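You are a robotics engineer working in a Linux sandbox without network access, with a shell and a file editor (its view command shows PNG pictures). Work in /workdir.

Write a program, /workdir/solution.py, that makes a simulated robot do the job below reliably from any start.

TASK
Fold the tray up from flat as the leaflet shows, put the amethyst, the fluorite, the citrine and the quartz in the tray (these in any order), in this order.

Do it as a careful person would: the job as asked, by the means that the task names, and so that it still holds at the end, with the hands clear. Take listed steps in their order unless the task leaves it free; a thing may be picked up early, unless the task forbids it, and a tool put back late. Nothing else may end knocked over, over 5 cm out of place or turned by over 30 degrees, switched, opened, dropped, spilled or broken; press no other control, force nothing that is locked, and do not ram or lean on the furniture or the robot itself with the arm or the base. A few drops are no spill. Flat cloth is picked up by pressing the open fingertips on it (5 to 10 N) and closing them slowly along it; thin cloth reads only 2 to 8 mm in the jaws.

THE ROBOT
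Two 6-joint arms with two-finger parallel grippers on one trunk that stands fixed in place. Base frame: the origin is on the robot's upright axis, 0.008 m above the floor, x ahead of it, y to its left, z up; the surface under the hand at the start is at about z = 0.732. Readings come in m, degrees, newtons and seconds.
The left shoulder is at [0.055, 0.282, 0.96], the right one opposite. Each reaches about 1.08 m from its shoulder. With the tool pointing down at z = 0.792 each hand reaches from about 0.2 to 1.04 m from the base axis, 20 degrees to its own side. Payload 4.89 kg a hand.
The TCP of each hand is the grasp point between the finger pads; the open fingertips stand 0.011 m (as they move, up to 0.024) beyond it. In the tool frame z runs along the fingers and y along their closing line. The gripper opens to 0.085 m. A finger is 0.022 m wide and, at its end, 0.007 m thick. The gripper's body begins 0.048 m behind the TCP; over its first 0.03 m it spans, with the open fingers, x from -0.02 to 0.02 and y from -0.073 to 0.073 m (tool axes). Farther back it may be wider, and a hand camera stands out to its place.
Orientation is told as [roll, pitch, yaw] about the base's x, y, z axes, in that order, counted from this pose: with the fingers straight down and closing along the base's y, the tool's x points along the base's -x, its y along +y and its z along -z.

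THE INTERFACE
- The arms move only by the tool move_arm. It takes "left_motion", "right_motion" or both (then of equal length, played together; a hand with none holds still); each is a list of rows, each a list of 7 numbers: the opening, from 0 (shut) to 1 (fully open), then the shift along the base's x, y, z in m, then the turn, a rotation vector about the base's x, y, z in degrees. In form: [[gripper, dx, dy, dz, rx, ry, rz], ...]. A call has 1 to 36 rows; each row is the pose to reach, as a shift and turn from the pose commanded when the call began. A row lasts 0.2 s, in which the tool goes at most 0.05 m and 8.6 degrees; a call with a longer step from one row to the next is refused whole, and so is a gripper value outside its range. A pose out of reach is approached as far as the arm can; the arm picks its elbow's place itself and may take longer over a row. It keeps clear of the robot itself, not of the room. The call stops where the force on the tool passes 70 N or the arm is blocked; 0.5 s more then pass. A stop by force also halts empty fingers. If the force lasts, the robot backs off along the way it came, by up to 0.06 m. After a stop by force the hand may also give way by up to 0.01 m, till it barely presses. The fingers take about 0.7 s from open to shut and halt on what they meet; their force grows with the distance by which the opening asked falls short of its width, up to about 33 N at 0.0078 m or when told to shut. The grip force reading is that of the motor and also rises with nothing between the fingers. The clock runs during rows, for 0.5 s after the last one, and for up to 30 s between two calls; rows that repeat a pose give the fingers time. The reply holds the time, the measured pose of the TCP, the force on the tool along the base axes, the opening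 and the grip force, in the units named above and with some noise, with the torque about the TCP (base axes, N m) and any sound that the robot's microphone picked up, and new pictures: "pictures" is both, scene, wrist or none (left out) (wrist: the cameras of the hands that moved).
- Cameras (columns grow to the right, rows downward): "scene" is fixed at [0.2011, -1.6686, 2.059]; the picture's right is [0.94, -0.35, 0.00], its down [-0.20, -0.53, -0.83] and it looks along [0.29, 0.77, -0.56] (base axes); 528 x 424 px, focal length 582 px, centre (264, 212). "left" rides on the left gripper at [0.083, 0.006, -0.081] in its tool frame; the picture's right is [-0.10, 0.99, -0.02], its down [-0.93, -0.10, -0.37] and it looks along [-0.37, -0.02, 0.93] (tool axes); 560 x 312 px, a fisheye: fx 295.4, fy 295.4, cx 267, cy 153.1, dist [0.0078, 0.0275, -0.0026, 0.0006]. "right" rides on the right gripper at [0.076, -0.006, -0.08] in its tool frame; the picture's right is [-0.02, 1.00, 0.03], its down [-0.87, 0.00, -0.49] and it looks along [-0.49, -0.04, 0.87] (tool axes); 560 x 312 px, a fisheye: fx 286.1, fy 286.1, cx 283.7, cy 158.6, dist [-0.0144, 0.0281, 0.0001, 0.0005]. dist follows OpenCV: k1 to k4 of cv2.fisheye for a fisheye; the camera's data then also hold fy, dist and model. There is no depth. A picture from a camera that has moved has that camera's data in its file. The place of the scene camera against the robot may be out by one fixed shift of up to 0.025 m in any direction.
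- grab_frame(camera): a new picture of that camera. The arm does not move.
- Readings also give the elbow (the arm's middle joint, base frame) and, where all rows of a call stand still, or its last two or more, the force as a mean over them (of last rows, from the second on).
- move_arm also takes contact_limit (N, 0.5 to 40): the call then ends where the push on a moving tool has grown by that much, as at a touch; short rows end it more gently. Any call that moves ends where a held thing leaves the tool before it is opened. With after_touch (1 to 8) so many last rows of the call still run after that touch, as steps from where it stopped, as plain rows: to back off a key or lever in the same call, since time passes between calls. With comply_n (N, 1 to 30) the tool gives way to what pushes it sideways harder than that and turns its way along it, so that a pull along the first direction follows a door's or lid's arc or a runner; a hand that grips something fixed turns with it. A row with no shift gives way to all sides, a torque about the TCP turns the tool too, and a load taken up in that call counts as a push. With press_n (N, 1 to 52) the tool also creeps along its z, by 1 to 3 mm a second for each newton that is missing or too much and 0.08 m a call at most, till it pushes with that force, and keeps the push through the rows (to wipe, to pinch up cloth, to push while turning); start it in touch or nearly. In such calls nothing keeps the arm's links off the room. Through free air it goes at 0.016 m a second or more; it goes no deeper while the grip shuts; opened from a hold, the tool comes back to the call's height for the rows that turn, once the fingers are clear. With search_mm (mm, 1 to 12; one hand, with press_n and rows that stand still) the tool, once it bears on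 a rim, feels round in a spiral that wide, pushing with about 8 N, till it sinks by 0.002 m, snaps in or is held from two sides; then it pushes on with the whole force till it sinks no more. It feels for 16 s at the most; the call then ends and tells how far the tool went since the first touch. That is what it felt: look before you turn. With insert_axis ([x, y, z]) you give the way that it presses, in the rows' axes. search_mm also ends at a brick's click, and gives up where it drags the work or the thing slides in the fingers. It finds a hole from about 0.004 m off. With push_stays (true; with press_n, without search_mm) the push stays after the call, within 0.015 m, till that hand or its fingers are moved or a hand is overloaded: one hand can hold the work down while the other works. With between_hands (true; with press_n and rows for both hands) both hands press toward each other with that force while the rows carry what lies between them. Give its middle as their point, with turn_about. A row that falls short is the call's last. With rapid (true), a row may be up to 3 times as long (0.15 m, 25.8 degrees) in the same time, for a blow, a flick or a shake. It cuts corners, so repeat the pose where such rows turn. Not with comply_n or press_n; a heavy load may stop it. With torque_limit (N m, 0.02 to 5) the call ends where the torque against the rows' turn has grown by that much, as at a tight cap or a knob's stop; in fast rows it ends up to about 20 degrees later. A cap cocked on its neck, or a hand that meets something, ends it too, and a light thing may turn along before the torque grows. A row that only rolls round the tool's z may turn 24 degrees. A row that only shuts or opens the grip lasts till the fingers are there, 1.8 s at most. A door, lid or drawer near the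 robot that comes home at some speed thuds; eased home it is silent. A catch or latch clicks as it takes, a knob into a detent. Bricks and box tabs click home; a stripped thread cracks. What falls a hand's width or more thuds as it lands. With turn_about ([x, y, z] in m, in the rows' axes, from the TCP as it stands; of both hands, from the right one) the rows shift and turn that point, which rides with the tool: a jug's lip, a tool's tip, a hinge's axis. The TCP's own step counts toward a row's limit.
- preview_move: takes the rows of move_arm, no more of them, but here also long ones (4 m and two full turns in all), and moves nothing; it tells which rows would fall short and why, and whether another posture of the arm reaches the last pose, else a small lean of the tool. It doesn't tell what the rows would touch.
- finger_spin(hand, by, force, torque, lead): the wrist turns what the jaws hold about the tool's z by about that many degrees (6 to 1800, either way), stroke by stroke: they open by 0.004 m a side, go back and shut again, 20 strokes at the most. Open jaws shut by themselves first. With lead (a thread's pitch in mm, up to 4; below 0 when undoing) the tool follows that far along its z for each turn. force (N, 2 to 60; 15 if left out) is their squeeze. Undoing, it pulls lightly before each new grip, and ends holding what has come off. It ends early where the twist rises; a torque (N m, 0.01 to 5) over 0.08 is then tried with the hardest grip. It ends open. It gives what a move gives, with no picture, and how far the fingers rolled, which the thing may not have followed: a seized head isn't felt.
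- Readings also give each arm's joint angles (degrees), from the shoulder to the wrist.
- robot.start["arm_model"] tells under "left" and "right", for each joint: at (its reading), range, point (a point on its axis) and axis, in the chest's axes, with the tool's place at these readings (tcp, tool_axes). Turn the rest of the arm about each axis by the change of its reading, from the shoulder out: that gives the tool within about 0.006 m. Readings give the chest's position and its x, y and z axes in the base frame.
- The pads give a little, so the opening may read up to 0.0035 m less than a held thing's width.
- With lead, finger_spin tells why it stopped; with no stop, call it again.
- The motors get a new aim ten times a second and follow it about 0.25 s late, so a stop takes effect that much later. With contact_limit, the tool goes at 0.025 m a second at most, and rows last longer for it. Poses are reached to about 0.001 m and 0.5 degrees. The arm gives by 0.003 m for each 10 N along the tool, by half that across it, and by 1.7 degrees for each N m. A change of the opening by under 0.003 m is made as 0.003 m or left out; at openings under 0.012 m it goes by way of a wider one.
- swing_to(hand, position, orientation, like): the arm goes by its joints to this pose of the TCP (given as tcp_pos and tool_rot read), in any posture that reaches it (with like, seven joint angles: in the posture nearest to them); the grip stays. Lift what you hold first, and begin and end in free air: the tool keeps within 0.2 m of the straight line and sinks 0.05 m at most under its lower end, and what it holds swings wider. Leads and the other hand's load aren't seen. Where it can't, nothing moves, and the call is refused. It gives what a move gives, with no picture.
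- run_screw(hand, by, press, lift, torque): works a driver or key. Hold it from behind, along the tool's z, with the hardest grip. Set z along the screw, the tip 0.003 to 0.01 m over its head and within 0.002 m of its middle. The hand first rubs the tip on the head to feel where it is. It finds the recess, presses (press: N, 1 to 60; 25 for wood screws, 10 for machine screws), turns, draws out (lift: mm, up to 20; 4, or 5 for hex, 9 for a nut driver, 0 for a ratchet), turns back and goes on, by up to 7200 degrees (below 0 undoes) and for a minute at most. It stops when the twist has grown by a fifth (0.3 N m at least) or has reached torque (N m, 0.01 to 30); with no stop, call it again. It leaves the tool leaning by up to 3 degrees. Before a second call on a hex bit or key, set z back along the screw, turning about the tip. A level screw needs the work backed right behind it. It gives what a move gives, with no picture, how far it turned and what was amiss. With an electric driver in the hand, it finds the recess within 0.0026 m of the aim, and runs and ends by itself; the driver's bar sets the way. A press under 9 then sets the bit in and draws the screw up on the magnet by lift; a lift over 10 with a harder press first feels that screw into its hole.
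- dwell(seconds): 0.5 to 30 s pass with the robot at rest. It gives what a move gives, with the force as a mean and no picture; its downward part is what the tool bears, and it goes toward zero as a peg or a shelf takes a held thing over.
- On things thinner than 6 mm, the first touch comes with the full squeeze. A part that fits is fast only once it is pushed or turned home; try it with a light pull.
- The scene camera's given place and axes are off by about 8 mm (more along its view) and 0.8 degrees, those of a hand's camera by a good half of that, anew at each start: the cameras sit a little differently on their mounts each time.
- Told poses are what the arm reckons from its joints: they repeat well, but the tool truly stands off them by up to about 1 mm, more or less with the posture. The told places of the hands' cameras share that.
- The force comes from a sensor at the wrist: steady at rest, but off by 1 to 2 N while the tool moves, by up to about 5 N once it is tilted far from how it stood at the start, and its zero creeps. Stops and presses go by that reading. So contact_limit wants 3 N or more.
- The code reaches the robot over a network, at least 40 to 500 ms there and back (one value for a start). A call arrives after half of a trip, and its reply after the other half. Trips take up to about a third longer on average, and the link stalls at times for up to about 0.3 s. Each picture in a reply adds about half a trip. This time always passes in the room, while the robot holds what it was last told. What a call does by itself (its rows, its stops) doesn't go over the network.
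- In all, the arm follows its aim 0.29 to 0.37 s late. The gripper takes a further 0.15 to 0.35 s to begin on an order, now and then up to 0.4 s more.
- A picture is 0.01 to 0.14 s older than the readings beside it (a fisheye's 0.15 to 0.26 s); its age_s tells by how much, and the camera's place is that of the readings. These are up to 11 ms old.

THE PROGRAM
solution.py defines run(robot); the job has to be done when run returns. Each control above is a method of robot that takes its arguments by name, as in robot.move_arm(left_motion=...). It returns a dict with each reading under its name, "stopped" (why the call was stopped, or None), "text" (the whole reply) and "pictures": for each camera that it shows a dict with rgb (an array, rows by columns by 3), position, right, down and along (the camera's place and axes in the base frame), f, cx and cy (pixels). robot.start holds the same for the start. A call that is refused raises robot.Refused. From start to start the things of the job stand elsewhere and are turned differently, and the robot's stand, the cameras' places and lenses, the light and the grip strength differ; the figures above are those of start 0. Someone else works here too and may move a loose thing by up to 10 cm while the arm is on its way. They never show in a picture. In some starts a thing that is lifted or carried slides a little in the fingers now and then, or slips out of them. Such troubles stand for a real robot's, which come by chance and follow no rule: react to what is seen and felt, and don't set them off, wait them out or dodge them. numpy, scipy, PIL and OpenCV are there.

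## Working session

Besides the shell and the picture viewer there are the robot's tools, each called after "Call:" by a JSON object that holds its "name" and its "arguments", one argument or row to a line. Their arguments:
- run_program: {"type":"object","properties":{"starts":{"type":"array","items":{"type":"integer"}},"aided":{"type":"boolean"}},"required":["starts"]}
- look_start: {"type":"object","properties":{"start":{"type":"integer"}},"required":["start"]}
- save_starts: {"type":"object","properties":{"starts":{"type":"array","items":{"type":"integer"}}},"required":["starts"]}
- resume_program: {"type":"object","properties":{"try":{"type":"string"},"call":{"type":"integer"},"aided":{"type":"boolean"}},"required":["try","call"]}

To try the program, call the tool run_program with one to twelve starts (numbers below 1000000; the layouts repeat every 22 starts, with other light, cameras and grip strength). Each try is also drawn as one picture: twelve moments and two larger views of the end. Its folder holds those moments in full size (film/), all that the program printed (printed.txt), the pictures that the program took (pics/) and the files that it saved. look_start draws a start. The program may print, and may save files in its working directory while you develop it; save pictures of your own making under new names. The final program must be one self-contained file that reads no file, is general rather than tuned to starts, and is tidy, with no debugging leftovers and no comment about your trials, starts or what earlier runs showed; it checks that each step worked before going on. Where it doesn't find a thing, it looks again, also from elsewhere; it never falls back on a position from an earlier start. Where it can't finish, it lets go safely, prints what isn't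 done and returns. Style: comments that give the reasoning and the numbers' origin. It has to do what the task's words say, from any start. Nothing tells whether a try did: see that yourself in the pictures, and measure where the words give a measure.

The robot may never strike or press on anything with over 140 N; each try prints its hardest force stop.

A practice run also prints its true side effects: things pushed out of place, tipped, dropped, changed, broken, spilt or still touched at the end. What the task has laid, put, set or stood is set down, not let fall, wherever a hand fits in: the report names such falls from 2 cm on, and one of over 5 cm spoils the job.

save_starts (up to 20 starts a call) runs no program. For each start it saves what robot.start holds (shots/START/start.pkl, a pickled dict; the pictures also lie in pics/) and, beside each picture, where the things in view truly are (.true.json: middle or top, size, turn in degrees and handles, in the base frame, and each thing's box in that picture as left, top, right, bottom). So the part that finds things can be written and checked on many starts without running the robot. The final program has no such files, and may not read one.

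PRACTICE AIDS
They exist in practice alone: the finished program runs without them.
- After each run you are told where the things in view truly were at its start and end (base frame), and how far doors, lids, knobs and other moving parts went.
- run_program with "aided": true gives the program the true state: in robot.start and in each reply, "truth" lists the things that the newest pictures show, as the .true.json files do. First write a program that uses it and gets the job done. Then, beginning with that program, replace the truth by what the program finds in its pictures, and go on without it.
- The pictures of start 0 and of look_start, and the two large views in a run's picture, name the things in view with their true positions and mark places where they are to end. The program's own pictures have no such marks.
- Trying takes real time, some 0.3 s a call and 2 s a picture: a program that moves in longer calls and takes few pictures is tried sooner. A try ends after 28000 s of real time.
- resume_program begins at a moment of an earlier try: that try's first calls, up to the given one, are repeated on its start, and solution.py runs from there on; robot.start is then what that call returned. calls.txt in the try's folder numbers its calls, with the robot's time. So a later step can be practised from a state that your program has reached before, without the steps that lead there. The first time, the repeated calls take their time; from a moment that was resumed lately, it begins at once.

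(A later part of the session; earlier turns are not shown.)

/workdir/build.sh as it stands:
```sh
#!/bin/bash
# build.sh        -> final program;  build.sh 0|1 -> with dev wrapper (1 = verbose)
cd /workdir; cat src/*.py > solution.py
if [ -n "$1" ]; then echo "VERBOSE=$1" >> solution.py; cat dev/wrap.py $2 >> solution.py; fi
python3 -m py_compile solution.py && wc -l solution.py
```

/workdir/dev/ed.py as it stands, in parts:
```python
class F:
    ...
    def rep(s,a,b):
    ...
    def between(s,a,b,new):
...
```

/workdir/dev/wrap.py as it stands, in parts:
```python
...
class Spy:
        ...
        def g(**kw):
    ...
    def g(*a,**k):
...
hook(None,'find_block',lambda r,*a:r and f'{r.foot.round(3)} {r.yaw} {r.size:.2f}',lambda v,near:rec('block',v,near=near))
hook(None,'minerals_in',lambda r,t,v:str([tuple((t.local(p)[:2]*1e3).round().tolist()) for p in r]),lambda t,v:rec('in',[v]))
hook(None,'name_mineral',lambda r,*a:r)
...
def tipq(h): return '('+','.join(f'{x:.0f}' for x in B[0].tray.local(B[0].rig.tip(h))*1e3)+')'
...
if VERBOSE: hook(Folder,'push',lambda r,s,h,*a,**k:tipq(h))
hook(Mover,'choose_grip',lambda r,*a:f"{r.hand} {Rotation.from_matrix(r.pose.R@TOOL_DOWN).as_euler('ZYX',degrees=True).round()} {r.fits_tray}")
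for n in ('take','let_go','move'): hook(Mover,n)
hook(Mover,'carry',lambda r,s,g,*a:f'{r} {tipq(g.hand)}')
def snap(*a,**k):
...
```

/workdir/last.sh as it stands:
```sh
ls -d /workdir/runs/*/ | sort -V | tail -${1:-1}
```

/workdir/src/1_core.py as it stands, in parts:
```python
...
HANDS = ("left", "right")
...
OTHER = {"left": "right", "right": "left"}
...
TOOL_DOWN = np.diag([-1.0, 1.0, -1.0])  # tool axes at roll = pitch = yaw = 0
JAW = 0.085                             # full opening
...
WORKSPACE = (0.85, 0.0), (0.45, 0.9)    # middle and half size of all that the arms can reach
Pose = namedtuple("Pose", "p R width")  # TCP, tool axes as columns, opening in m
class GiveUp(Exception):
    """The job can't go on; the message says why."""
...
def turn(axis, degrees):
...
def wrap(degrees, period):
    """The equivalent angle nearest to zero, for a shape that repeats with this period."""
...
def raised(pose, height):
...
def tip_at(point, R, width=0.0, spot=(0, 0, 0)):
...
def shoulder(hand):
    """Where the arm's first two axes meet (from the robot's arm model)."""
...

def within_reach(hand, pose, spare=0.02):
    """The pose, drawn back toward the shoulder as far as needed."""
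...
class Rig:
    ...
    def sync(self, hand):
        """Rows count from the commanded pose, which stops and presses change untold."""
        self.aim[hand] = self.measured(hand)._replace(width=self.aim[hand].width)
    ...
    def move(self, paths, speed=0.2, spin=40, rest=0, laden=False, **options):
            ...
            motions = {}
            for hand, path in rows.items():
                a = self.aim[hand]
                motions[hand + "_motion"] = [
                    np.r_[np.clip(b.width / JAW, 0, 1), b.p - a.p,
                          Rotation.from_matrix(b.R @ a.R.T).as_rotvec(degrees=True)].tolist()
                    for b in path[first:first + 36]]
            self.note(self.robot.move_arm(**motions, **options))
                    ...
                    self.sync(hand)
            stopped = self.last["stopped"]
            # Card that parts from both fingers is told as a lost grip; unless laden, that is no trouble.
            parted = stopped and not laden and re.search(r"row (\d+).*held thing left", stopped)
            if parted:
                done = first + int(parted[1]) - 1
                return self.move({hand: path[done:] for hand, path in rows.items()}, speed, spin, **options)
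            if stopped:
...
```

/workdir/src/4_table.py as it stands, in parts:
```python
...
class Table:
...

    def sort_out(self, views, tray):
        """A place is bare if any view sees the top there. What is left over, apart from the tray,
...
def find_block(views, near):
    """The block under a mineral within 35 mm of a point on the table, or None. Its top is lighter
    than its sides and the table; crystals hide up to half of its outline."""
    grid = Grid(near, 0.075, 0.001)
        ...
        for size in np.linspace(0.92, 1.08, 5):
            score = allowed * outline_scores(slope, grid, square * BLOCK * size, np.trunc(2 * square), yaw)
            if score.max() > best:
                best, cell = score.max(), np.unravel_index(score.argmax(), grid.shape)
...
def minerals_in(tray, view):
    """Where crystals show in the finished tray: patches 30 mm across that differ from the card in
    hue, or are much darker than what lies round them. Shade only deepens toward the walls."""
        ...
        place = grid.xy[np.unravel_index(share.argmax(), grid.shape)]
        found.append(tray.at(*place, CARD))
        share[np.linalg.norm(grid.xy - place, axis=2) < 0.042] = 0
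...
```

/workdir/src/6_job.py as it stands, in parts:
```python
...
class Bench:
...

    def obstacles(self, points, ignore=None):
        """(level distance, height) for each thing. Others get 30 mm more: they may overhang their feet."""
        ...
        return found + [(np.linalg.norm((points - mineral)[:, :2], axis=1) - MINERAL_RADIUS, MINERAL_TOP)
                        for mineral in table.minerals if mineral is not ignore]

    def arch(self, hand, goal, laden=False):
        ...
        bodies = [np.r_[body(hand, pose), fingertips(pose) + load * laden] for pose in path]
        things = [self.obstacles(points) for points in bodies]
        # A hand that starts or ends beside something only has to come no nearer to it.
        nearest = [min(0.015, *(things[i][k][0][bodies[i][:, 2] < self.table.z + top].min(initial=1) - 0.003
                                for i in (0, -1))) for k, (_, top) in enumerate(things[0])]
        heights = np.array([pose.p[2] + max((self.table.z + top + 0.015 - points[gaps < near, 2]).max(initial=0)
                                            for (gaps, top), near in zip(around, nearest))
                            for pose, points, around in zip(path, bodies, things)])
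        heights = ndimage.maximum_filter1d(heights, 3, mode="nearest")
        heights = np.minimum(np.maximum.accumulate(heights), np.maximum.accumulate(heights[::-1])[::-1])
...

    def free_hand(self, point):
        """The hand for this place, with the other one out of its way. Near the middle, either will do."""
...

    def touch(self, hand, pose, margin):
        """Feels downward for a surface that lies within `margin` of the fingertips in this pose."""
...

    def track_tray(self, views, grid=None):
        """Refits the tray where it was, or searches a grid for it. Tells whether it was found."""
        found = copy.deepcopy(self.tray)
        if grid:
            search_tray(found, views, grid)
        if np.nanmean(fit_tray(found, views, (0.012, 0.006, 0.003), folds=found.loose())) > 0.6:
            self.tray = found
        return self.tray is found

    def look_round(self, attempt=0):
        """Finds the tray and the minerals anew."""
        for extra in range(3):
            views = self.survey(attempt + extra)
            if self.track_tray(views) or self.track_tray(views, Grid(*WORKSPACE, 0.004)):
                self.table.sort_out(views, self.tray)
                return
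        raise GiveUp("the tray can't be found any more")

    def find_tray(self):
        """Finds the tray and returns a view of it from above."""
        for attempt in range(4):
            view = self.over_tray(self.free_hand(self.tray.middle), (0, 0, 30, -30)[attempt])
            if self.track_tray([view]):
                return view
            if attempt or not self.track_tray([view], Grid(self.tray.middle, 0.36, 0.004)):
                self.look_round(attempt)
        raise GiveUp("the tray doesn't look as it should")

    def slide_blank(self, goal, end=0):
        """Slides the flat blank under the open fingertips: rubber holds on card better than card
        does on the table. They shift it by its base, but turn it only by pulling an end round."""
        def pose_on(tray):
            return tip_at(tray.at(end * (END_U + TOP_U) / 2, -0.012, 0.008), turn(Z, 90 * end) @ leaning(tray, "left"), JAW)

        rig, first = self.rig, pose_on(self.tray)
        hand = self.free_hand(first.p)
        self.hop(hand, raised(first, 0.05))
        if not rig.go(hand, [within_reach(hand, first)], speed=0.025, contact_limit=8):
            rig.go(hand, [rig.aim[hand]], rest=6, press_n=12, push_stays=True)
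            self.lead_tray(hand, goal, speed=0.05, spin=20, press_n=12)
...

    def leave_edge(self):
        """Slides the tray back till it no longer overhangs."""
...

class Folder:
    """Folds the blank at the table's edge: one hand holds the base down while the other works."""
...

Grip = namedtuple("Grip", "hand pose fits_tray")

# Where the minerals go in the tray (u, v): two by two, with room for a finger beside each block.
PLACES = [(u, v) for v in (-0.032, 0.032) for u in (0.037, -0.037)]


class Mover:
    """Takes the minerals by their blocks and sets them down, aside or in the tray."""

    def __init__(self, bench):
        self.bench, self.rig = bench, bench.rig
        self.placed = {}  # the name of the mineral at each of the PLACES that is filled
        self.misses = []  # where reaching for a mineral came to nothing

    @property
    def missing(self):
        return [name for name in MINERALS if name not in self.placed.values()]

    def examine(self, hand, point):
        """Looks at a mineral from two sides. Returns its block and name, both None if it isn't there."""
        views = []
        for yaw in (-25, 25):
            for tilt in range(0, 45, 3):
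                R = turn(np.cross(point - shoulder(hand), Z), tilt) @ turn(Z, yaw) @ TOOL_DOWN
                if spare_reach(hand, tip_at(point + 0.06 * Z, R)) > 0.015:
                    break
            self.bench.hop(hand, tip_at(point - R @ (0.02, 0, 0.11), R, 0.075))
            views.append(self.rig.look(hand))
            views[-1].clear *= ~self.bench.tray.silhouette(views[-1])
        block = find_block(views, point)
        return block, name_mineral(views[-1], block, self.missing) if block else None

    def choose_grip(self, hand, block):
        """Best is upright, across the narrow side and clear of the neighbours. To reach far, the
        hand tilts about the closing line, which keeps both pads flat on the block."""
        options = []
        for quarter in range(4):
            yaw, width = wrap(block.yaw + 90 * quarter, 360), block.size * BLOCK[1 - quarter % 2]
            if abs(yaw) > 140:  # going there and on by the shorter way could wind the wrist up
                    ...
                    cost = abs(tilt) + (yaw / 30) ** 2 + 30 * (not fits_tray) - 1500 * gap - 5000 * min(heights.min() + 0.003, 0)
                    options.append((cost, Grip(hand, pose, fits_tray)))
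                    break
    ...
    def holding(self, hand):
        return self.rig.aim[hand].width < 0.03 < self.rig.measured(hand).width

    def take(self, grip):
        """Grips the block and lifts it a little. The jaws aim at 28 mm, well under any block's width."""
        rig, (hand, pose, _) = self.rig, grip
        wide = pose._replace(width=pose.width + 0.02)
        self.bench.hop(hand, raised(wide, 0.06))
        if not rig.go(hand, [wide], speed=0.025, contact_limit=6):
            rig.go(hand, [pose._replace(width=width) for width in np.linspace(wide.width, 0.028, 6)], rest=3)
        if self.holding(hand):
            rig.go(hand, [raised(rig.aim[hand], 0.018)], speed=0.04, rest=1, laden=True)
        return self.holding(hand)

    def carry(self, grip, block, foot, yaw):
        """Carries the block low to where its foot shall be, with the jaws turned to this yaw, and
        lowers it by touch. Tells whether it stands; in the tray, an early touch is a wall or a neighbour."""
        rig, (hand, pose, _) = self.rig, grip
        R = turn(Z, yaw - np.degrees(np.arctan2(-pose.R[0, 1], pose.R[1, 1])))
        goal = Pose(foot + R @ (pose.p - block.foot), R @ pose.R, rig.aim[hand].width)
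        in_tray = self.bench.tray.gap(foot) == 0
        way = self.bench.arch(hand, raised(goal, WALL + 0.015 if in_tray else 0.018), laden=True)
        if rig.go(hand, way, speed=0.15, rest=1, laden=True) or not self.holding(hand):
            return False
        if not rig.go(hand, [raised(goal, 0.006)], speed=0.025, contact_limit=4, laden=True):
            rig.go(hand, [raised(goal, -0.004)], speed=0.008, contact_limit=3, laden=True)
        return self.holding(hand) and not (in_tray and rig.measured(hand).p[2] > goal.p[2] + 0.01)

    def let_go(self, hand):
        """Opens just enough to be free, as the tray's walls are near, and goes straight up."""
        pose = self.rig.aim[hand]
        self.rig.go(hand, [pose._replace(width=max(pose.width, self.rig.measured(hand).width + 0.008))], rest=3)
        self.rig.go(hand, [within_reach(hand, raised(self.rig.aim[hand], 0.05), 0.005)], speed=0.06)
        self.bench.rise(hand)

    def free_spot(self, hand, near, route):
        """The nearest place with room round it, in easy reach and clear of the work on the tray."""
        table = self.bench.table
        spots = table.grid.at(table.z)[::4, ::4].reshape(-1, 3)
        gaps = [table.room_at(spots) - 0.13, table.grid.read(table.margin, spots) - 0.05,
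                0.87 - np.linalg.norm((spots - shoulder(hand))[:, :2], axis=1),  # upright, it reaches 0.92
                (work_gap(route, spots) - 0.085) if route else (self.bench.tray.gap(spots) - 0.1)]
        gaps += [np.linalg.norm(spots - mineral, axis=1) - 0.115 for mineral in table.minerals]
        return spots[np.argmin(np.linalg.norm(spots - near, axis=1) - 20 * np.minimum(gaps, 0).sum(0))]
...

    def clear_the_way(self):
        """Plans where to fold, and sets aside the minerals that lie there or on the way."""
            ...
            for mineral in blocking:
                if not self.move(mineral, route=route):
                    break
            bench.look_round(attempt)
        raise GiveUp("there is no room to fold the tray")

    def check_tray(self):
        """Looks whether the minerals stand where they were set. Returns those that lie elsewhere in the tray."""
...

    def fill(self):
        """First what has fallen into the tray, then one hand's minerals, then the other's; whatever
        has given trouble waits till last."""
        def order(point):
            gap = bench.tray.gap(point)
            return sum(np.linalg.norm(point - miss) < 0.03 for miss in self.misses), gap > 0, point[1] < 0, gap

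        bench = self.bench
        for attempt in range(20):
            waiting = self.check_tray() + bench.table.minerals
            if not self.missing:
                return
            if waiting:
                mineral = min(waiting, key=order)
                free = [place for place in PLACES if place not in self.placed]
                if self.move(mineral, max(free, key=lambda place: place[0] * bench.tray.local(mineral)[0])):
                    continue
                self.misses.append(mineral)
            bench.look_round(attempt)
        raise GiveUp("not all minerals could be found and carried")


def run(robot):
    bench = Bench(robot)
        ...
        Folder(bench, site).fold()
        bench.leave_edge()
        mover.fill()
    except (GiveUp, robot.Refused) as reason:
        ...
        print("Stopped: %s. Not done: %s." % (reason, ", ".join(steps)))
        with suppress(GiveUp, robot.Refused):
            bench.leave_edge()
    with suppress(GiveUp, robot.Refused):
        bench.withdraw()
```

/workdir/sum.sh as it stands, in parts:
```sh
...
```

```bash
cd /workdir/dev && cat ed.py && cat > p1.py <<'E'
from ed import F
f=F('src/1_core.py')
f.rep('''"""Rows count from the commanded pose, which stops and presses change untold."""''',
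      '''"""Rows count from the commanded pose, which stops, presses and limits change untold."""''')
f.rep('''            for hand, path in rows.items():
                self.aim[hand] = path[first:first + 36][-1]
                if self.last["stopped"] or "press_n" in options:
                    self.sync(hand)
            stopped = self.last["stopped"]
''','''            stopped = self.last["stopped"]
            for hand, path in rows.items():
                self.aim[hand] = path[first:first + 36][-1]
                if stopped or "press_n" in options or hand + " hand out of reach" in self.last["text"]:
                    self.sync(hand)
''')
f.rep('''def within_reach(''','''def reaches(hand, point):
    """Whether the hand can hang upright over this place on the table, at the height of a carry."""
    return spare_reach(hand, tip_at(point + 0.03 * Z, TOOL_DOWN, 0.05)) > 0.01


def within_reach(''')

f=F('src/4_table.py')
f.rep('''    def sort_out(self, views, tray):''','''    def blacked_out(self, view, tray):
        """The view with the bare top dark and all else light."""
        other = copy.copy(view)
        other.light = np.where(self.bare_pixels(view, tray), 0, 100).astype(np.float32)
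        return other

    def sort_out(self, views, tray):''')
f.rep('''than its sides and the table; crystals hide up to half of its outline."""''',
'''than its sides and the table. Crystals hide up to half of its outline, and then a small block
    laid crosswise fits the three sides of a large one; so larger outlines count for more."""''')
f.rep('''            score = allowed * outline_scores(slope, grid, square * BLOCK * size, np.trunc(2 * square), yaw)
''','''            score = outline_scores(slope, grid, square * BLOCK * size, np.trunc(2 * square), yaw)
            score *= allowed * size ** 2
''')

f=F('src/6_job.py')
f.rep('''        # A hand that starts or ends beside something only has to come no nearer to it.
        nearest = [min(0.015, *(things[i][k][0][bodies[i][:, 2] < self.table.z + top].min(initial=1) - 0.003
                                for i in (0, -1))) for k, (_, top) in enumerate(things[0])]
        heights = np.array([pose.p[2] + max((self.table.z + top + 0.015 - points[gaps < near, 2]).max(initial=0)
                                            for (gaps, top), near in zip(around, nearest))
                            for pose, points, around in zip(path, bodies, things)])
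''','''        # A hand that starts or ends beside something tall only has to come no nearer to it.
        ends = np.r_[bodies[0], bodies[-1]]
        beside = self.obstacles(ends)[0][0][ends[:, 2] < self.table.z + TALL].min(initial=0.018) - 0.003
        heights = []
        for pose, points in zip(path, bodies):
            lifts = [self.table.z + top + 0.015 - points[gaps < (beside if top == TALL else 0.015), 2]
                     for gaps, top in self.obstacles(points)]
            heights.append(pose.p[2] + np.concatenate(lifts).max(initial=0))
''')
f.rep('''        things = [self.obstacles(points) for points in bodies]
''','')
f.rep('def obstacles(self, points, ignore=None):','def obstacles(self, points):')
f.rep(' for mineral in table.minerals if mineral is not ignore]',' for mineral in table.minerals]')
f.between('    def free_hand(self','    def touch(','''    def free_hand(self, point, hands=HANDS):
        """The hand for this place, with the other out of its way. Near the middle, the nearer one."""
        hand = min(hands, key=lambda h: np.linalg.norm(point - [shoulder(h), self.rig.aim[h].p], axis=1)
                   @ (1, 0.05))
        self.withdraw([OTHER[hand]])
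        return hand

''')
f.between('    def track_tray(self','    def slide_blank(','''    def track_tray(self, views, grid=None):
        """Refits the tray where it was, and searches the grid unless that fits well: a true fit finds
        about 85 % of its edges, a false one under half. Flat card is lighter than the table; the shaded
        walls needn't be, so the second search goes by the silhouette. Tells whether it was found."""
        best, last = 0.6, self.tray
        for search in (None, "light", "silhouette")[:3 if grid else 1]:
            tray = copy.deepcopy(last)
            if search == "light":
                search_tray(tray, views, grid)
            elif search == "silhouette":
                search_tray(tray, [self.table.blacked_out(view, tray) for view in views], grid)
            share = np.nanmean(fit_tray(tray, views, (0.012, 0.006, 0.003), folds=tray.loose()))
            if share > best:
                best, self.tray = share, tray
            if best > 0.78:
                break
        return self.tray is not last

    def look_round(self, attempt=0):
        """Finds the tray and the minerals anew."""
        for extra in range(3):
            views = self.survey(attempt + extra)
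            if self.track_tray(views, Grid(*WORKSPACE, 0.004)):
                self.table.sort_out(views, self.tray)
                return
        raise GiveUp("the tray can't be found any more")

    def find_tray(self):
        """Finds the tray and returns a view of it from straight above."""
        for attempt, yaw in enumerate((0, 0, 0, 30, -30)):
            expected = self.tray.middle
            view = self.over_tray(self.free_hand(expected), yaw)
            if not self.track_tray([view], Grid(expected, 0.36, 0.004)):
                self.look_round(attempt)
            elif np.linalg.norm(self.tray.middle - expected) < 0.04:
                return view
        raise GiveUp("the tray doesn't look as it should")

''')
f.between('    def leave_edge(self','class Folder','''    def park_tray(self, farthest=np.inf):
        """Slides the tray to where it is filled, if it is too near the edge or farther in than this."""
        tray, inside = self.tray, self.table.inside(self.tray.middle)
        if not FILL_INSIDE - 0.035 < inside < farthest:
            shift = (FILL_INSIDE - inside) * self.table.inward
            self.settle_tray(tray.moved(tray.middle + shift, tray.yaw), within=0.02)


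''')
f.between('Grip = namedtuple(','    def examine(','''Grip = namedtuple("Grip", "hand pose fits_tray")


class Mover:
    """Takes the minerals by their blocks and sets them down, aside or in the tray."""

    def __init__(self, bench):
        self.bench, self.rig = bench, bench.rig
        self.contents = []  # (u, v) of the minerals seen in the tray
        self.names = []     # their names, and that of the one last reached for
        self.misses = []    # where reaching for a mineral came to nothing

    @property
    def missing(self):
        return [name for name in MINERALS if name not in self.names[:len(self.contents)]]

    def misses_at(self, point):
        return sum(np.linalg.norm(point - miss) < 0.03 for miss in self.misses)

''')
f.between('    def examine(','    def choose_grip(','''    def examine(self, hand, point):
        """Looks at a mineral from two sides, and from others after a miss. Returns its block or None."""
        bench, misses, views = self.bench, self.misses_at(point), []
        for yaw in np.array([-1, 1]) * (25, 55)[misses % 2]:
            for tilt in range(0, 45, 3):
                R = turn(np.cross(point - shoulder(hand), Z), tilt) @ turn(Z, yaw) @ TOOL_DOWN
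                if spare_reach(hand, tip_at(point + 0.06 * Z, R)) > 0.015:
                    break
            bench.hop(hand, tip_at(point - R @ (0.02, 0, 0.11), R, 0.075))
            views.append(self.rig.look(hand))
            views[-1].clear *= ~bench.tray.silhouette(views[-1])
        block = find_block(views, point)
        if misses >= 2 + 2 * bool(block) and len(self.contents + bench.table.minerals) <= len(MINERALS):
            # It stays there and has to be a mineral, so it has toppled: take it with wide jaws.
            block = Block(point, 50 * misses, (JAW - 0.02) / BLOCK[1])
        if block:
            self.names[len(self.contents):] = [name_mineral(views[-1], block, self.missing)]
        return block

''')
f.between('    def take(self','    def clear_the_way(','''    def take(self, grip):
        """Grips the block and lifts it a little. The jaws aim at 28 mm, well under any block's width,
        so they close farther if it slips out, be it only onto its crystals."""
        rig, (hand, pose, _) = self.rig, grip
        wide = pose._replace(width=min(pose.width + 0.02, JAW))
        self.bench.hop(hand, raised(wide, 0.06))
        if not rig.go(hand, [wide], speed=0.025, contact_limit=6):
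            rig.go(hand, [pose._replace(width=width) for width in np.linspace(wide.width, 0.028, 6)], rest=3)
        gripped = rig.measured(hand).width
        if self.holding(hand):
            rig.go(hand, [raised(rig.aim[hand], 0.018)], speed=0.04, rest=1, laden=True)
        return self.holding(hand) and abs(rig.measured(hand).width - gripped) < 0.003

    def carry(self, grip, block, foot, yaw):
        """Carries the block low to where its foot shall be, with the jaws turned to this yaw, and
        lowers it by touch. Tells whether it stands. It may have slid down 20 mm in the fingers; an
        earlier touch is a wall or another mineral."""
        rig, (hand, pose, _) = self.rig, grip
        R = turn(Z, yaw - np.degrees(np.arctan2(-pose.R[0, 1], pose.R[1, 1])))
        goal = Pose(foot + R @ (pose.p - block.foot), R @ pose.R, rig.aim[hand].width)
        way = self.bench.arch(hand, raised(goal, WALL + 0.02 if self.bench.tray.gap(foot) == 0 else 0.018), True)
        if rig.go(hand, way, speed=0.15, rest=1, laden=True) or not self.holding(hand):
            return False
        if not rig.go(hand, [raised(goal, 0.006)], speed=0.025, contact_limit=4, laden=True):
            rig.go(hand, [raised(goal, -0.004)], speed=0.008, contact_limit=3, laden=True)
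        return self.holding(hand) and rig.measured(hand).p[2] < goal.p[2] + 0.025

    def let_go(self, hand, standing):
        """Lowers what doesn't stand yet, so that it can't fall. Then opens just enough to be free,
        as the tray's walls are near, and goes straight up."""
        rig = self.rig
        if self.holding(hand) and not standing:
            rig.go(hand, [raised(rig.aim[hand], self.bench.table.z - rig.tip(hand)[2])],
                   speed=0.015, contact_limit=3, laden=True)
        width = max(rig.aim[hand].width, rig.measured(hand).width + 0.008)
        rig.go(hand, [rig.aim[hand]._replace(width=min(width, JAW))], rest=3)
        rig.go(hand, [within_reach(hand, raised(rig.aim[hand], 0.05), 0.005)], speed=0.06)
        self.bench.rise(hand)

    def free_spot(self, hands, near, route):
        """The nearest place with room round it, in easy reach and clear of the work on the tray."""
        table = self.bench.table
        spots = table.grid.at(table.z)[::4, ::4].reshape(-1, 3)
        wanted = [table.room_at(spots) - 0.13,
                  work_gap(route, spots) - 0.085 if route else self.bench.tray.gap(spots) - 0.1]
        wanted += [np.linalg.norm(spots - mineral, axis=1) - 0.115 for mineral in table.minerals]
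        # Upright, a hand reaches 0.92 m from its shoulder.
        needed = [0.88 - np.linalg.norm((spots - shoulder(hand))[:, :2], axis=1) for hand in hands]
        needed.append(table.grid.read(table.margin, spots) - 0.04)
        shortfall = -np.minimum(wanted, 0).sum(0) - 5 * np.minimum(needed, 0).sum(0)
        return spots[np.argmin(np.linalg.norm(spots - near, axis=1) + 20 * shortfall)]

    def free_place(self, mineral):
        """Where in the tray this mineral goes: two by two, its own end and the back row first. Blocks
        need 50 mm between their middles across the tray, and 66 along it with a finger between them."""
        def merit(place):
            room = min([1] + [np.max(np.abs(other - place) / (0.066, 0.05)) for other in self.contents])
            return room + 2 * place[0] * np.sign(self.bench.tray.local(mineral)[0]) - 0.2 * place[1]

        places = [(u, v) for u in (-0.037, 0.037) for v in (-0.032, 0.032)]
        return self.bench.tray.at(*max(places, key=merit), CARD)

    def move(self, mineral, place=None, route=None):
        """Moves a mineral to this place in the tray, or else out of the route's way. If it can't be
        gripped so that the fingers fit in, or only the other hand reaches the place, it is first set
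        down where it can be taken anew. Tells whether all went as expected."""
        bench, table = self.bench, self.bench.table
        placers = [hand for hand in HANDS if route or reaches(hand, place)]
        hand = bench.free_hand(mineral, [hand for hand in placers if reaches(hand, mineral)] or HANDS)
        block = self.examine(hand, mineral)
        if not block:
            return False
        table.minerals = [other for other in table.minerals if other is not mineral]
        grip = self.choose_grip(hand, block)
        direct = not route and grip.fits_tray and hand in placers
        taken = self.take(grip)
        placed = taken and direct and self.carry(grip, block, place, bench.tray.yaw - 90)
        aside = False
        if taken and not placed and self.holding(hand):
            spot = self.free_spot([hand] if hand in placers else HANDS, mineral, route)
            aside = self.carry(grip, block, spot, 0)
            table.minerals.append(spot)
        self.let_go(hand, placed or aside)
        return placed if direct else aside

''')
f.between('    def check_tray(self','def run(robot)','''    def fill(self):
        """One hand's minerals, then the other's; whatever has given trouble waits till last. What
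        counts as done is what the camera then sees in the tray."""
        bench, as_expected = self.bench, True
        for attempt in range(24):
            view = bench.find_tray()
            self.contents = minerals_in(bench.tray, view)
            bench.park_tray(FILL_INSIDE + 0.035 if self.missing else np.inf)
            if not self.missing:
                return
            if not as_expected or len(self.contents + bench.table.minerals) < len(MINERALS):
                bench.look_round(attempt)
            as_expected = False
            if bench.table.minerals:
                mineral = min(bench.table.minerals, key=lambda p: (self.misses_at(p), p[1] < 0, bench.tray.gap(p)))
                as_expected = self.move(mineral, self.free_place(mineral))
                if not as_expected:
                    self.misses.append(mineral)
        raise GiveUp("not all minerals could be found and carried")


''')
f.rep('''        bench.leave_edge()
        mover.fill()''','''        mover.fill()''')
f.rep('''        with suppress(GiveUp, robot.Refused):
            bench.leave_edge()''','''        with suppress(GiveUp, robot.Refused):
            if bench.table:
                bench.park_tray()''')
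f.rep('''                if not self.move(mineral, route=route):
                    break''','''                if not self.move(mineral, route=route):
                    self.misses.append(mineral)
                    break''')
f=F('src/4_table.py')
f.rep('''found.append(tray.at(*place, CARD))''','found.append(place)')
f.rep('"""Where crystals show in the finished tray: patches','"""(u, v) of the crystals in the finished tray: patches')
f=F('dev/wrap.py')
f.rep("tuple((t.local(p)[:2]*1e3).round().tolist())","tuple((p*1e3).round().tolist())")
E
python3 p1.py && cd .. && ./build.sh 1 && sed -n 12,42p src/6_job.py
```

```text
class F:
    def __init__(s,p): s.p='/workdir/'+p; s.s=open(s.p).read()
    def rep(s,a,b):
        assert s.s.count(a)==1,(s.s.count(a),a)
        s.s=s.s.replace(a,b); open(s.p,'w').write(s.s)
    def between(s,a,b,new):
        i=s.s.index(a); j=s.s.index(b,i) if b else len(s.s); s.s=s.s[:i]+new+s.s[j:]; open(s.p,'w').write(s.s)
1586 solution.py

    def obstacles(self, points):
        """(level distance, height) for each thing. Others get 30 mm more: they may overhang their feet."""
        table = self.table
        found = [(table.room_at(points) - 0.03, TALL),
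                 (self.tray.gap(points), np.max(np.concatenate(self.tray.outlines())[:, 2]) - table.z)]
        return found + [(np.linalg.norm((points - mineral)[:, :2], axis=1) - MINERAL_RADIUS, MINERAL_TOP)
                        for mineral in table.minerals]

    def arch(self, hand, goal, laden=False):
        """A way to the pose that rises just enough to pass 15 mm over whatever is on it."""
        path = [self.rig.aim[hand]] + self.rig.rows(hand, [goal], 0.15)
        load = np.array([turn(Z, angle) @ (MINERAL_RADIUS, 0, -0.005) for angle in range(0, 360, 30)])
        bodies = [np.r_[body(hand, pose), fingertips(pose) + load * laden] for pose in path]
        # A hand that starts or ends beside something tall only has to come no nearer to it.
        ends = np.r_[bodies[0], bodies[-1]]
        beside = self.obstacles(ends)[0][0][ends[:, 2] < self.table.z + TALL].min(initial=0.018) - 0.003
        heights = []
        for pose, points in zip(path, bodies):
            lifts = [self.table.z + top + 0.015 - points[gaps < (beside if top == TALL else 0.015), 2]
                     for gaps, top in self.obstacles(points)]
            heights.append(pose.p[2] + np.concatenate(lifts).max(initial=0))
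        heights = ndimage.maximum_filter1d(heights, 3, mode="nearest")
        heights = np.minimum(np.maximum.accumulate(heights), np.maximum.accumulate(heights[::-1])[::-1])
        return [within_reach(hand, raised(pose, z - pose.p[2]), 0.005) for pose, z in zip(path, heights)] + [goal]

    def hop(self, hand, goal, *then):
        self.rig.travel({hand: self.arch(hand, within_reach(hand, goal)) + list(then)})

    def rise(self, hand, height=0.11):
        """Straight up, till the fingertips are so high over the table."""
```

```bash
cd /workdir/dev && cat > p2.py <<'E'
from ed import F
f=F('src/6_job.py')
f.rep('''Grip = namedtuple("Grip", "hand pose fits_tray")
''','''Grip = namedtuple("Grip", "pose foot fits_tray")
OVER_WALL = WALL + 0.02  # how high a block is carried into the tray


def setting_down(grip, foot, yaw):
    """The hand's pose with the gripped block's foot at this place and the jaws turned to this yaw."""
    R = turn(Z, yaw - np.degrees(np.arctan2(-grip.pose.R[0, 1], grip.pose.R[1, 1])))
    return Pose(foot + R @ (grip.pose.p - grip.foot), R @ grip.pose.R, SQUEEZED)
''')
f.rep('''OVER_WALL = WALL + 0.02  # how high a block is carried into the tray
''','''OVER_WALL = WALL + 0.02  # how high a block is carried into the tray
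SQUEEZED = 0.028         # the jaws' aim: well under a block's width, so they close farther if it slips
''')
f.rep("Grip(hand, pose, fits_tray)","Grip(pose, block.foot, fits_tray)")
f.rep("return self.rig.aim[hand].width < 0.03 < self.rig.measured(hand).width","return self.rig.aim[hand].width < SQUEEZED + 0.002 < self.rig.measured(hand).width")
f.between('    def take(self','        wide = pose._rep','''    def take(self, hand, pose):
        """Grips the block and lifts it a little. Tells whether it is still held as it was gripped."""
        rig = self.rig
''')
f.rep("np.linspace(wide.width, 0.028, 6)], rest=3)","np.linspace(wide.width, SQUEEZED, 6)], rest=3)")
f.between('    def carry(self','        if rig.go(hand, way','''    def carry(self, hand, goal, height):
        """Carries the block low, to this height over its goal, and lowers it by touch. Tells whether it
        stands: it may have slid down 20 mm in the fingers, but an earlier touch is a wall or a mineral."""
        rig, way = self.rig, self.bench.arch(hand, raised(goal, height), laden=True)
''')
f.between('        direct = not route and','        self.let_go(hand, placed','''        goal = None if route else setting_down(grip, place, bench.tray.yaw - 90)
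        direct = goal and grip.fits_tray and spare_reach(hand, raised(goal, OVER_WALL)) > 0.004
        taken = self.take(hand, grip.pose)
        placed, aside = taken and direct and self.carry(hand, goal, OVER_WALL), False
        if taken and not placed and self.holding(hand):
            spot = self.free_spot([hand] if hand in placers else HANDS, mineral, route)
            aside = self.carry(hand, setting_down(grip, spot, 0), 0.018)
            table.minerals.append(spot)
''')
f=F('dev/wrap.py')
f.rep('lambda r,*a:f"{r.hand} {Rot','lambda r,s,h,*a:f"{h} {Rot')
f.rep("lambda r,s,g,*a:f'{r} {tipq(g.hand)}'","lambda r,s,h,*a:f'{r} {tipq(h)}'")
E
python3 p2.py && cd .. && ./build.sh 1
```

```text
1589 solution.py
```

Call:
{"name": "run_program", "arguments": {
  "starts": [120,127],
  "aided": true
}}

```text
start 120: the program ran to its end; ended at 937 s after 393 calls; force stops 0; side effects: none; picture: runs/044_start120/film.png
truly, at the start (base frame, m): tray middle [0.835, 0.101, 0.75], turned -124.0 degrees; amethyst middle [0.778, 0.308, 0.769], turned 37.0 degrees; tray inside top [0.839, 0.099, 0.752], turned -124.0 degrees; fluorite middle [0.886, 0.434, 0.772], turned -64.0 degrees; citrine middle [0.783, -0.386, 0.772], turned -111.0 degrees; quartz middle [0.945, -0.156, 0.768], turned -22.0 degrees; tray left front ear middle [0.833, 0.261, 0.75], turned to 0.0 degrees (shut 90.0, open 0.0); tray front wall middle [0.758, 0.154, 0.75], turned to 0.0 degrees (shut 90.0, open 0.0); tray left outer wall middle [0.907, 0.207, 0.75], turned to 0.0 degrees (shut 90.0, open 0.0); tray left wall top middle [0.922, 0.23, 0.75], turned to 0.0 degrees (shut 90.0, open 0.0); tray left inner wall middle [0.937, 0.252, 0.75], turned to 0.0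 degrees (shut 90.0, open 0.0); tray right front ear middle [0.686, 0.045, 0.75], turned to 0.0 degrees (shut 90.0, open 0.0); tray right inner wall middle [0.733, -0.049, 0.75], turned to 0.0 degrees (shut 90.0, open 0.0); tray right wall top middle [0.749, -0.027, 0.75], turned to 0.0 degrees (shut 90.0, open 0.0); tray right outer wall middle [0.764, -0.004, 0.75], turned to 0.0 degrees (shut 90.0, open 0.0); tray left back ear middle [0.985, 0.158, 0.75], turned to 0.0 degrees (shut 90.0, open 0.0)
truly, at the end (base frame, m): tray middle [0.765, 0.24, 0.75], turned 89.0 degrees; amethyst middle [0.733, 0.277, 0.772], turned -1.0 degrees; tray inside top [0.761, 0.24, 0.752], turned 89.0 degrees; fluorite middle [0.798, 0.276, 0.775], turned -1.0 degrees; citrine middle [0.734, 0.203, 0.775], turned 179.0 degrees; quartz middle [0.798, 0.202, 0.771], turned -1.0 degrees; tray right wall top middle [0.766, 0.34, 0.798], turned to 90.3 degrees (shut 90.0, open 0.0); tray right outer wall middle [0.766, 0.343, 0.774], turned to 89.4 degrees (shut 90.0, open 0.0); tray right inner wall middle [0.766, 0.336, 0.775], turned to 88.8 degrees (shut 90.0, open 0.0); tray back wall middle [0.696, 0.241, 0.774], turned to 89.8 degrees (shut 90.0, open 0.0); bark perch log middle [0.938, -0.545, 0.857], turned 175.0 degrees
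truly, parts that move: tray left front ear turns from 90 (shut) to 0 (open) degrees: 0 at the start, -27.4 to 166 on the way, 89.6 at the end; tray front wall turns from 90 (shut) to 0 (open) degrees: 0 at the start, 0 to 145.8 on the way, 89.4 at the end; tray left outer wall turns from 90 (shut) to 0 (open) degrees: 0 at the start, 0 to 90.5 on the way, 89.4 at the end; tray left wall top turns from 90 (shut) to 0 (open) degrees: 0 at the start, 0 to 99.4 on the way, 88.7 at the end; tray left inner wall turns from 90 (shut) to 0 (open) degrees: 0 at the start, 0 to 99.3 on the way, 90.5 at the end; tray right front ear turns from 90 (shut) to 0 (open) degrees: 0 at the start, -27.4 to 165.8 on the way, 89.6 at the end; tray right inner wall turns from 90 (shut) to 0 (open) degrees: 0 at the start, 0 to 104.8 on the way, 88.8 at the end; tray right wall top turns from 90 (shut) to 0 (open) degrees: 0 at the start, 0 to 99 on the way, 90.3 at the end

start 127: the program ran to its end; ended at 721 s after 292 calls; force stops 0; side effects: none; picture: runs/044_start127/film.png
truly, at the start (base frame, m): tray middle [0.817, -0.238, 0.739], turned -73.0 degrees; amethyst middle [0.888, 0.301, 0.761], turned 113.0 degrees; tray inside top [0.821, -0.236, 0.741], turned -73.0 degrees; fluorite middle [0.838, 0.144, 0.761], turned -131.0 degrees; citrine middle [0.597, -0.387, 0.76], turned -3.0 degrees; quartz middle [0.739, -0.529, 0.758], turned -27.0 degrees; tray left inner wall middle [0.763, -0.064, 0.739], turned to 0.0 degrees (shut 90.0, open 0.0); tray left front ear middle [0.691, -0.14, 0.739], turned to 0.0 degrees (shut 90.0, open 0.0); tray front wall middle [0.728, -0.265, 0.739], turned to 0.0 degrees (shut 90.0, open 0.0); tray left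 wall top middle [0.771, -0.09, 0.739], turned to 0.0 degrees (shut 90.0, open 0.0); tray right front ear middle [0.768, -0.389, 0.739], turned to 0.0 degrees (shut 90.0, open 0.0); tray left outer wall middle [0.779, -0.116, 0.739], turned to 0.0 degrees (shut 90.0, open 0.0)
truly, at the end (base frame, m): tray middle [0.676, -0.007, 0.739], turned 83.0 degrees; amethyst middle [0.65, 0.034, 0.764], turned 173.0 degrees; tray inside top [0.672, -0.006, 0.741], turned 83.0 degrees; fluorite middle [0.712, 0.027, 0.764], turned 174.0 degrees; citrine middle [0.704, -0.048, 0.763], turned -7.0 degrees; quartz middle [0.641, -0.04, 0.761], turned -7.0 degrees
truly, parts that move: tray left inner wall turns from 90 (shut) to 0 (open) degrees: 0 at the start, 0 to 109 on the way, 91.8 at the end; tray left front ear turns from 90 (shut) to 0 (open) degrees: 0 at the start, -25.4 to 165.8 on the way, 89.6 at the end; tray front wall turns from 90 (shut) to 0 (open) degrees: 0 at the start, 0 to 145.1 on the way, 89.4 at the end; tray left wall top turns from 90 (shut) to 0 (open) degrees: 0 at the start, 0 to 98.5 on the way, 87.4 at the end; tray right front ear turns from 90 (shut) to 0 (open) degrees: 0 at the start, -25.4 to 166 on the way, 89.6 at the end; tray left outer wall turns from 90 (shut) to 0 (open) degrees: 0 at the start, 0 to 90.5 on the way, 89.4 at the end; tray right inner wall turns from 90 (shut) to 0 (open) degrees: 0 at the start, 0 to 108.5 on the way, 90.4 at the end; tray right wall top turns from 90 (shut) to 0 (open) degrees: 0 at the start, 0 to 99 on the way, 88.7 at the end
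```

```bash
cd /workdir && ./sum.sh 2
```

```text
== 044_start120
S map4 to map4 site(0.677,0.02) amet t c map4 site(0.68,0.24) amet t c map4 site(0.68,0.24) sl sl LOST#92(0.19) S sl sl sl W sh W E E E E Q F F T#222 ** P T#256 ** P in0 sh fluo t c in1 amet t c in2 quar t c in2 quar t c in3 citr t c in3 citr t c in4 | err 1.0 share 0.80
== 044_start127
S map4 to map4 site(0.592,-0.) sl sl LOST#40(0.24) S sl sl W sh W E E E E Q F F T#159 ** P T#192 ** P in0 sh fluo t c in1 amet t c in2 citr t c in3 quar t c in4 | err 1.3 share 0.81
```

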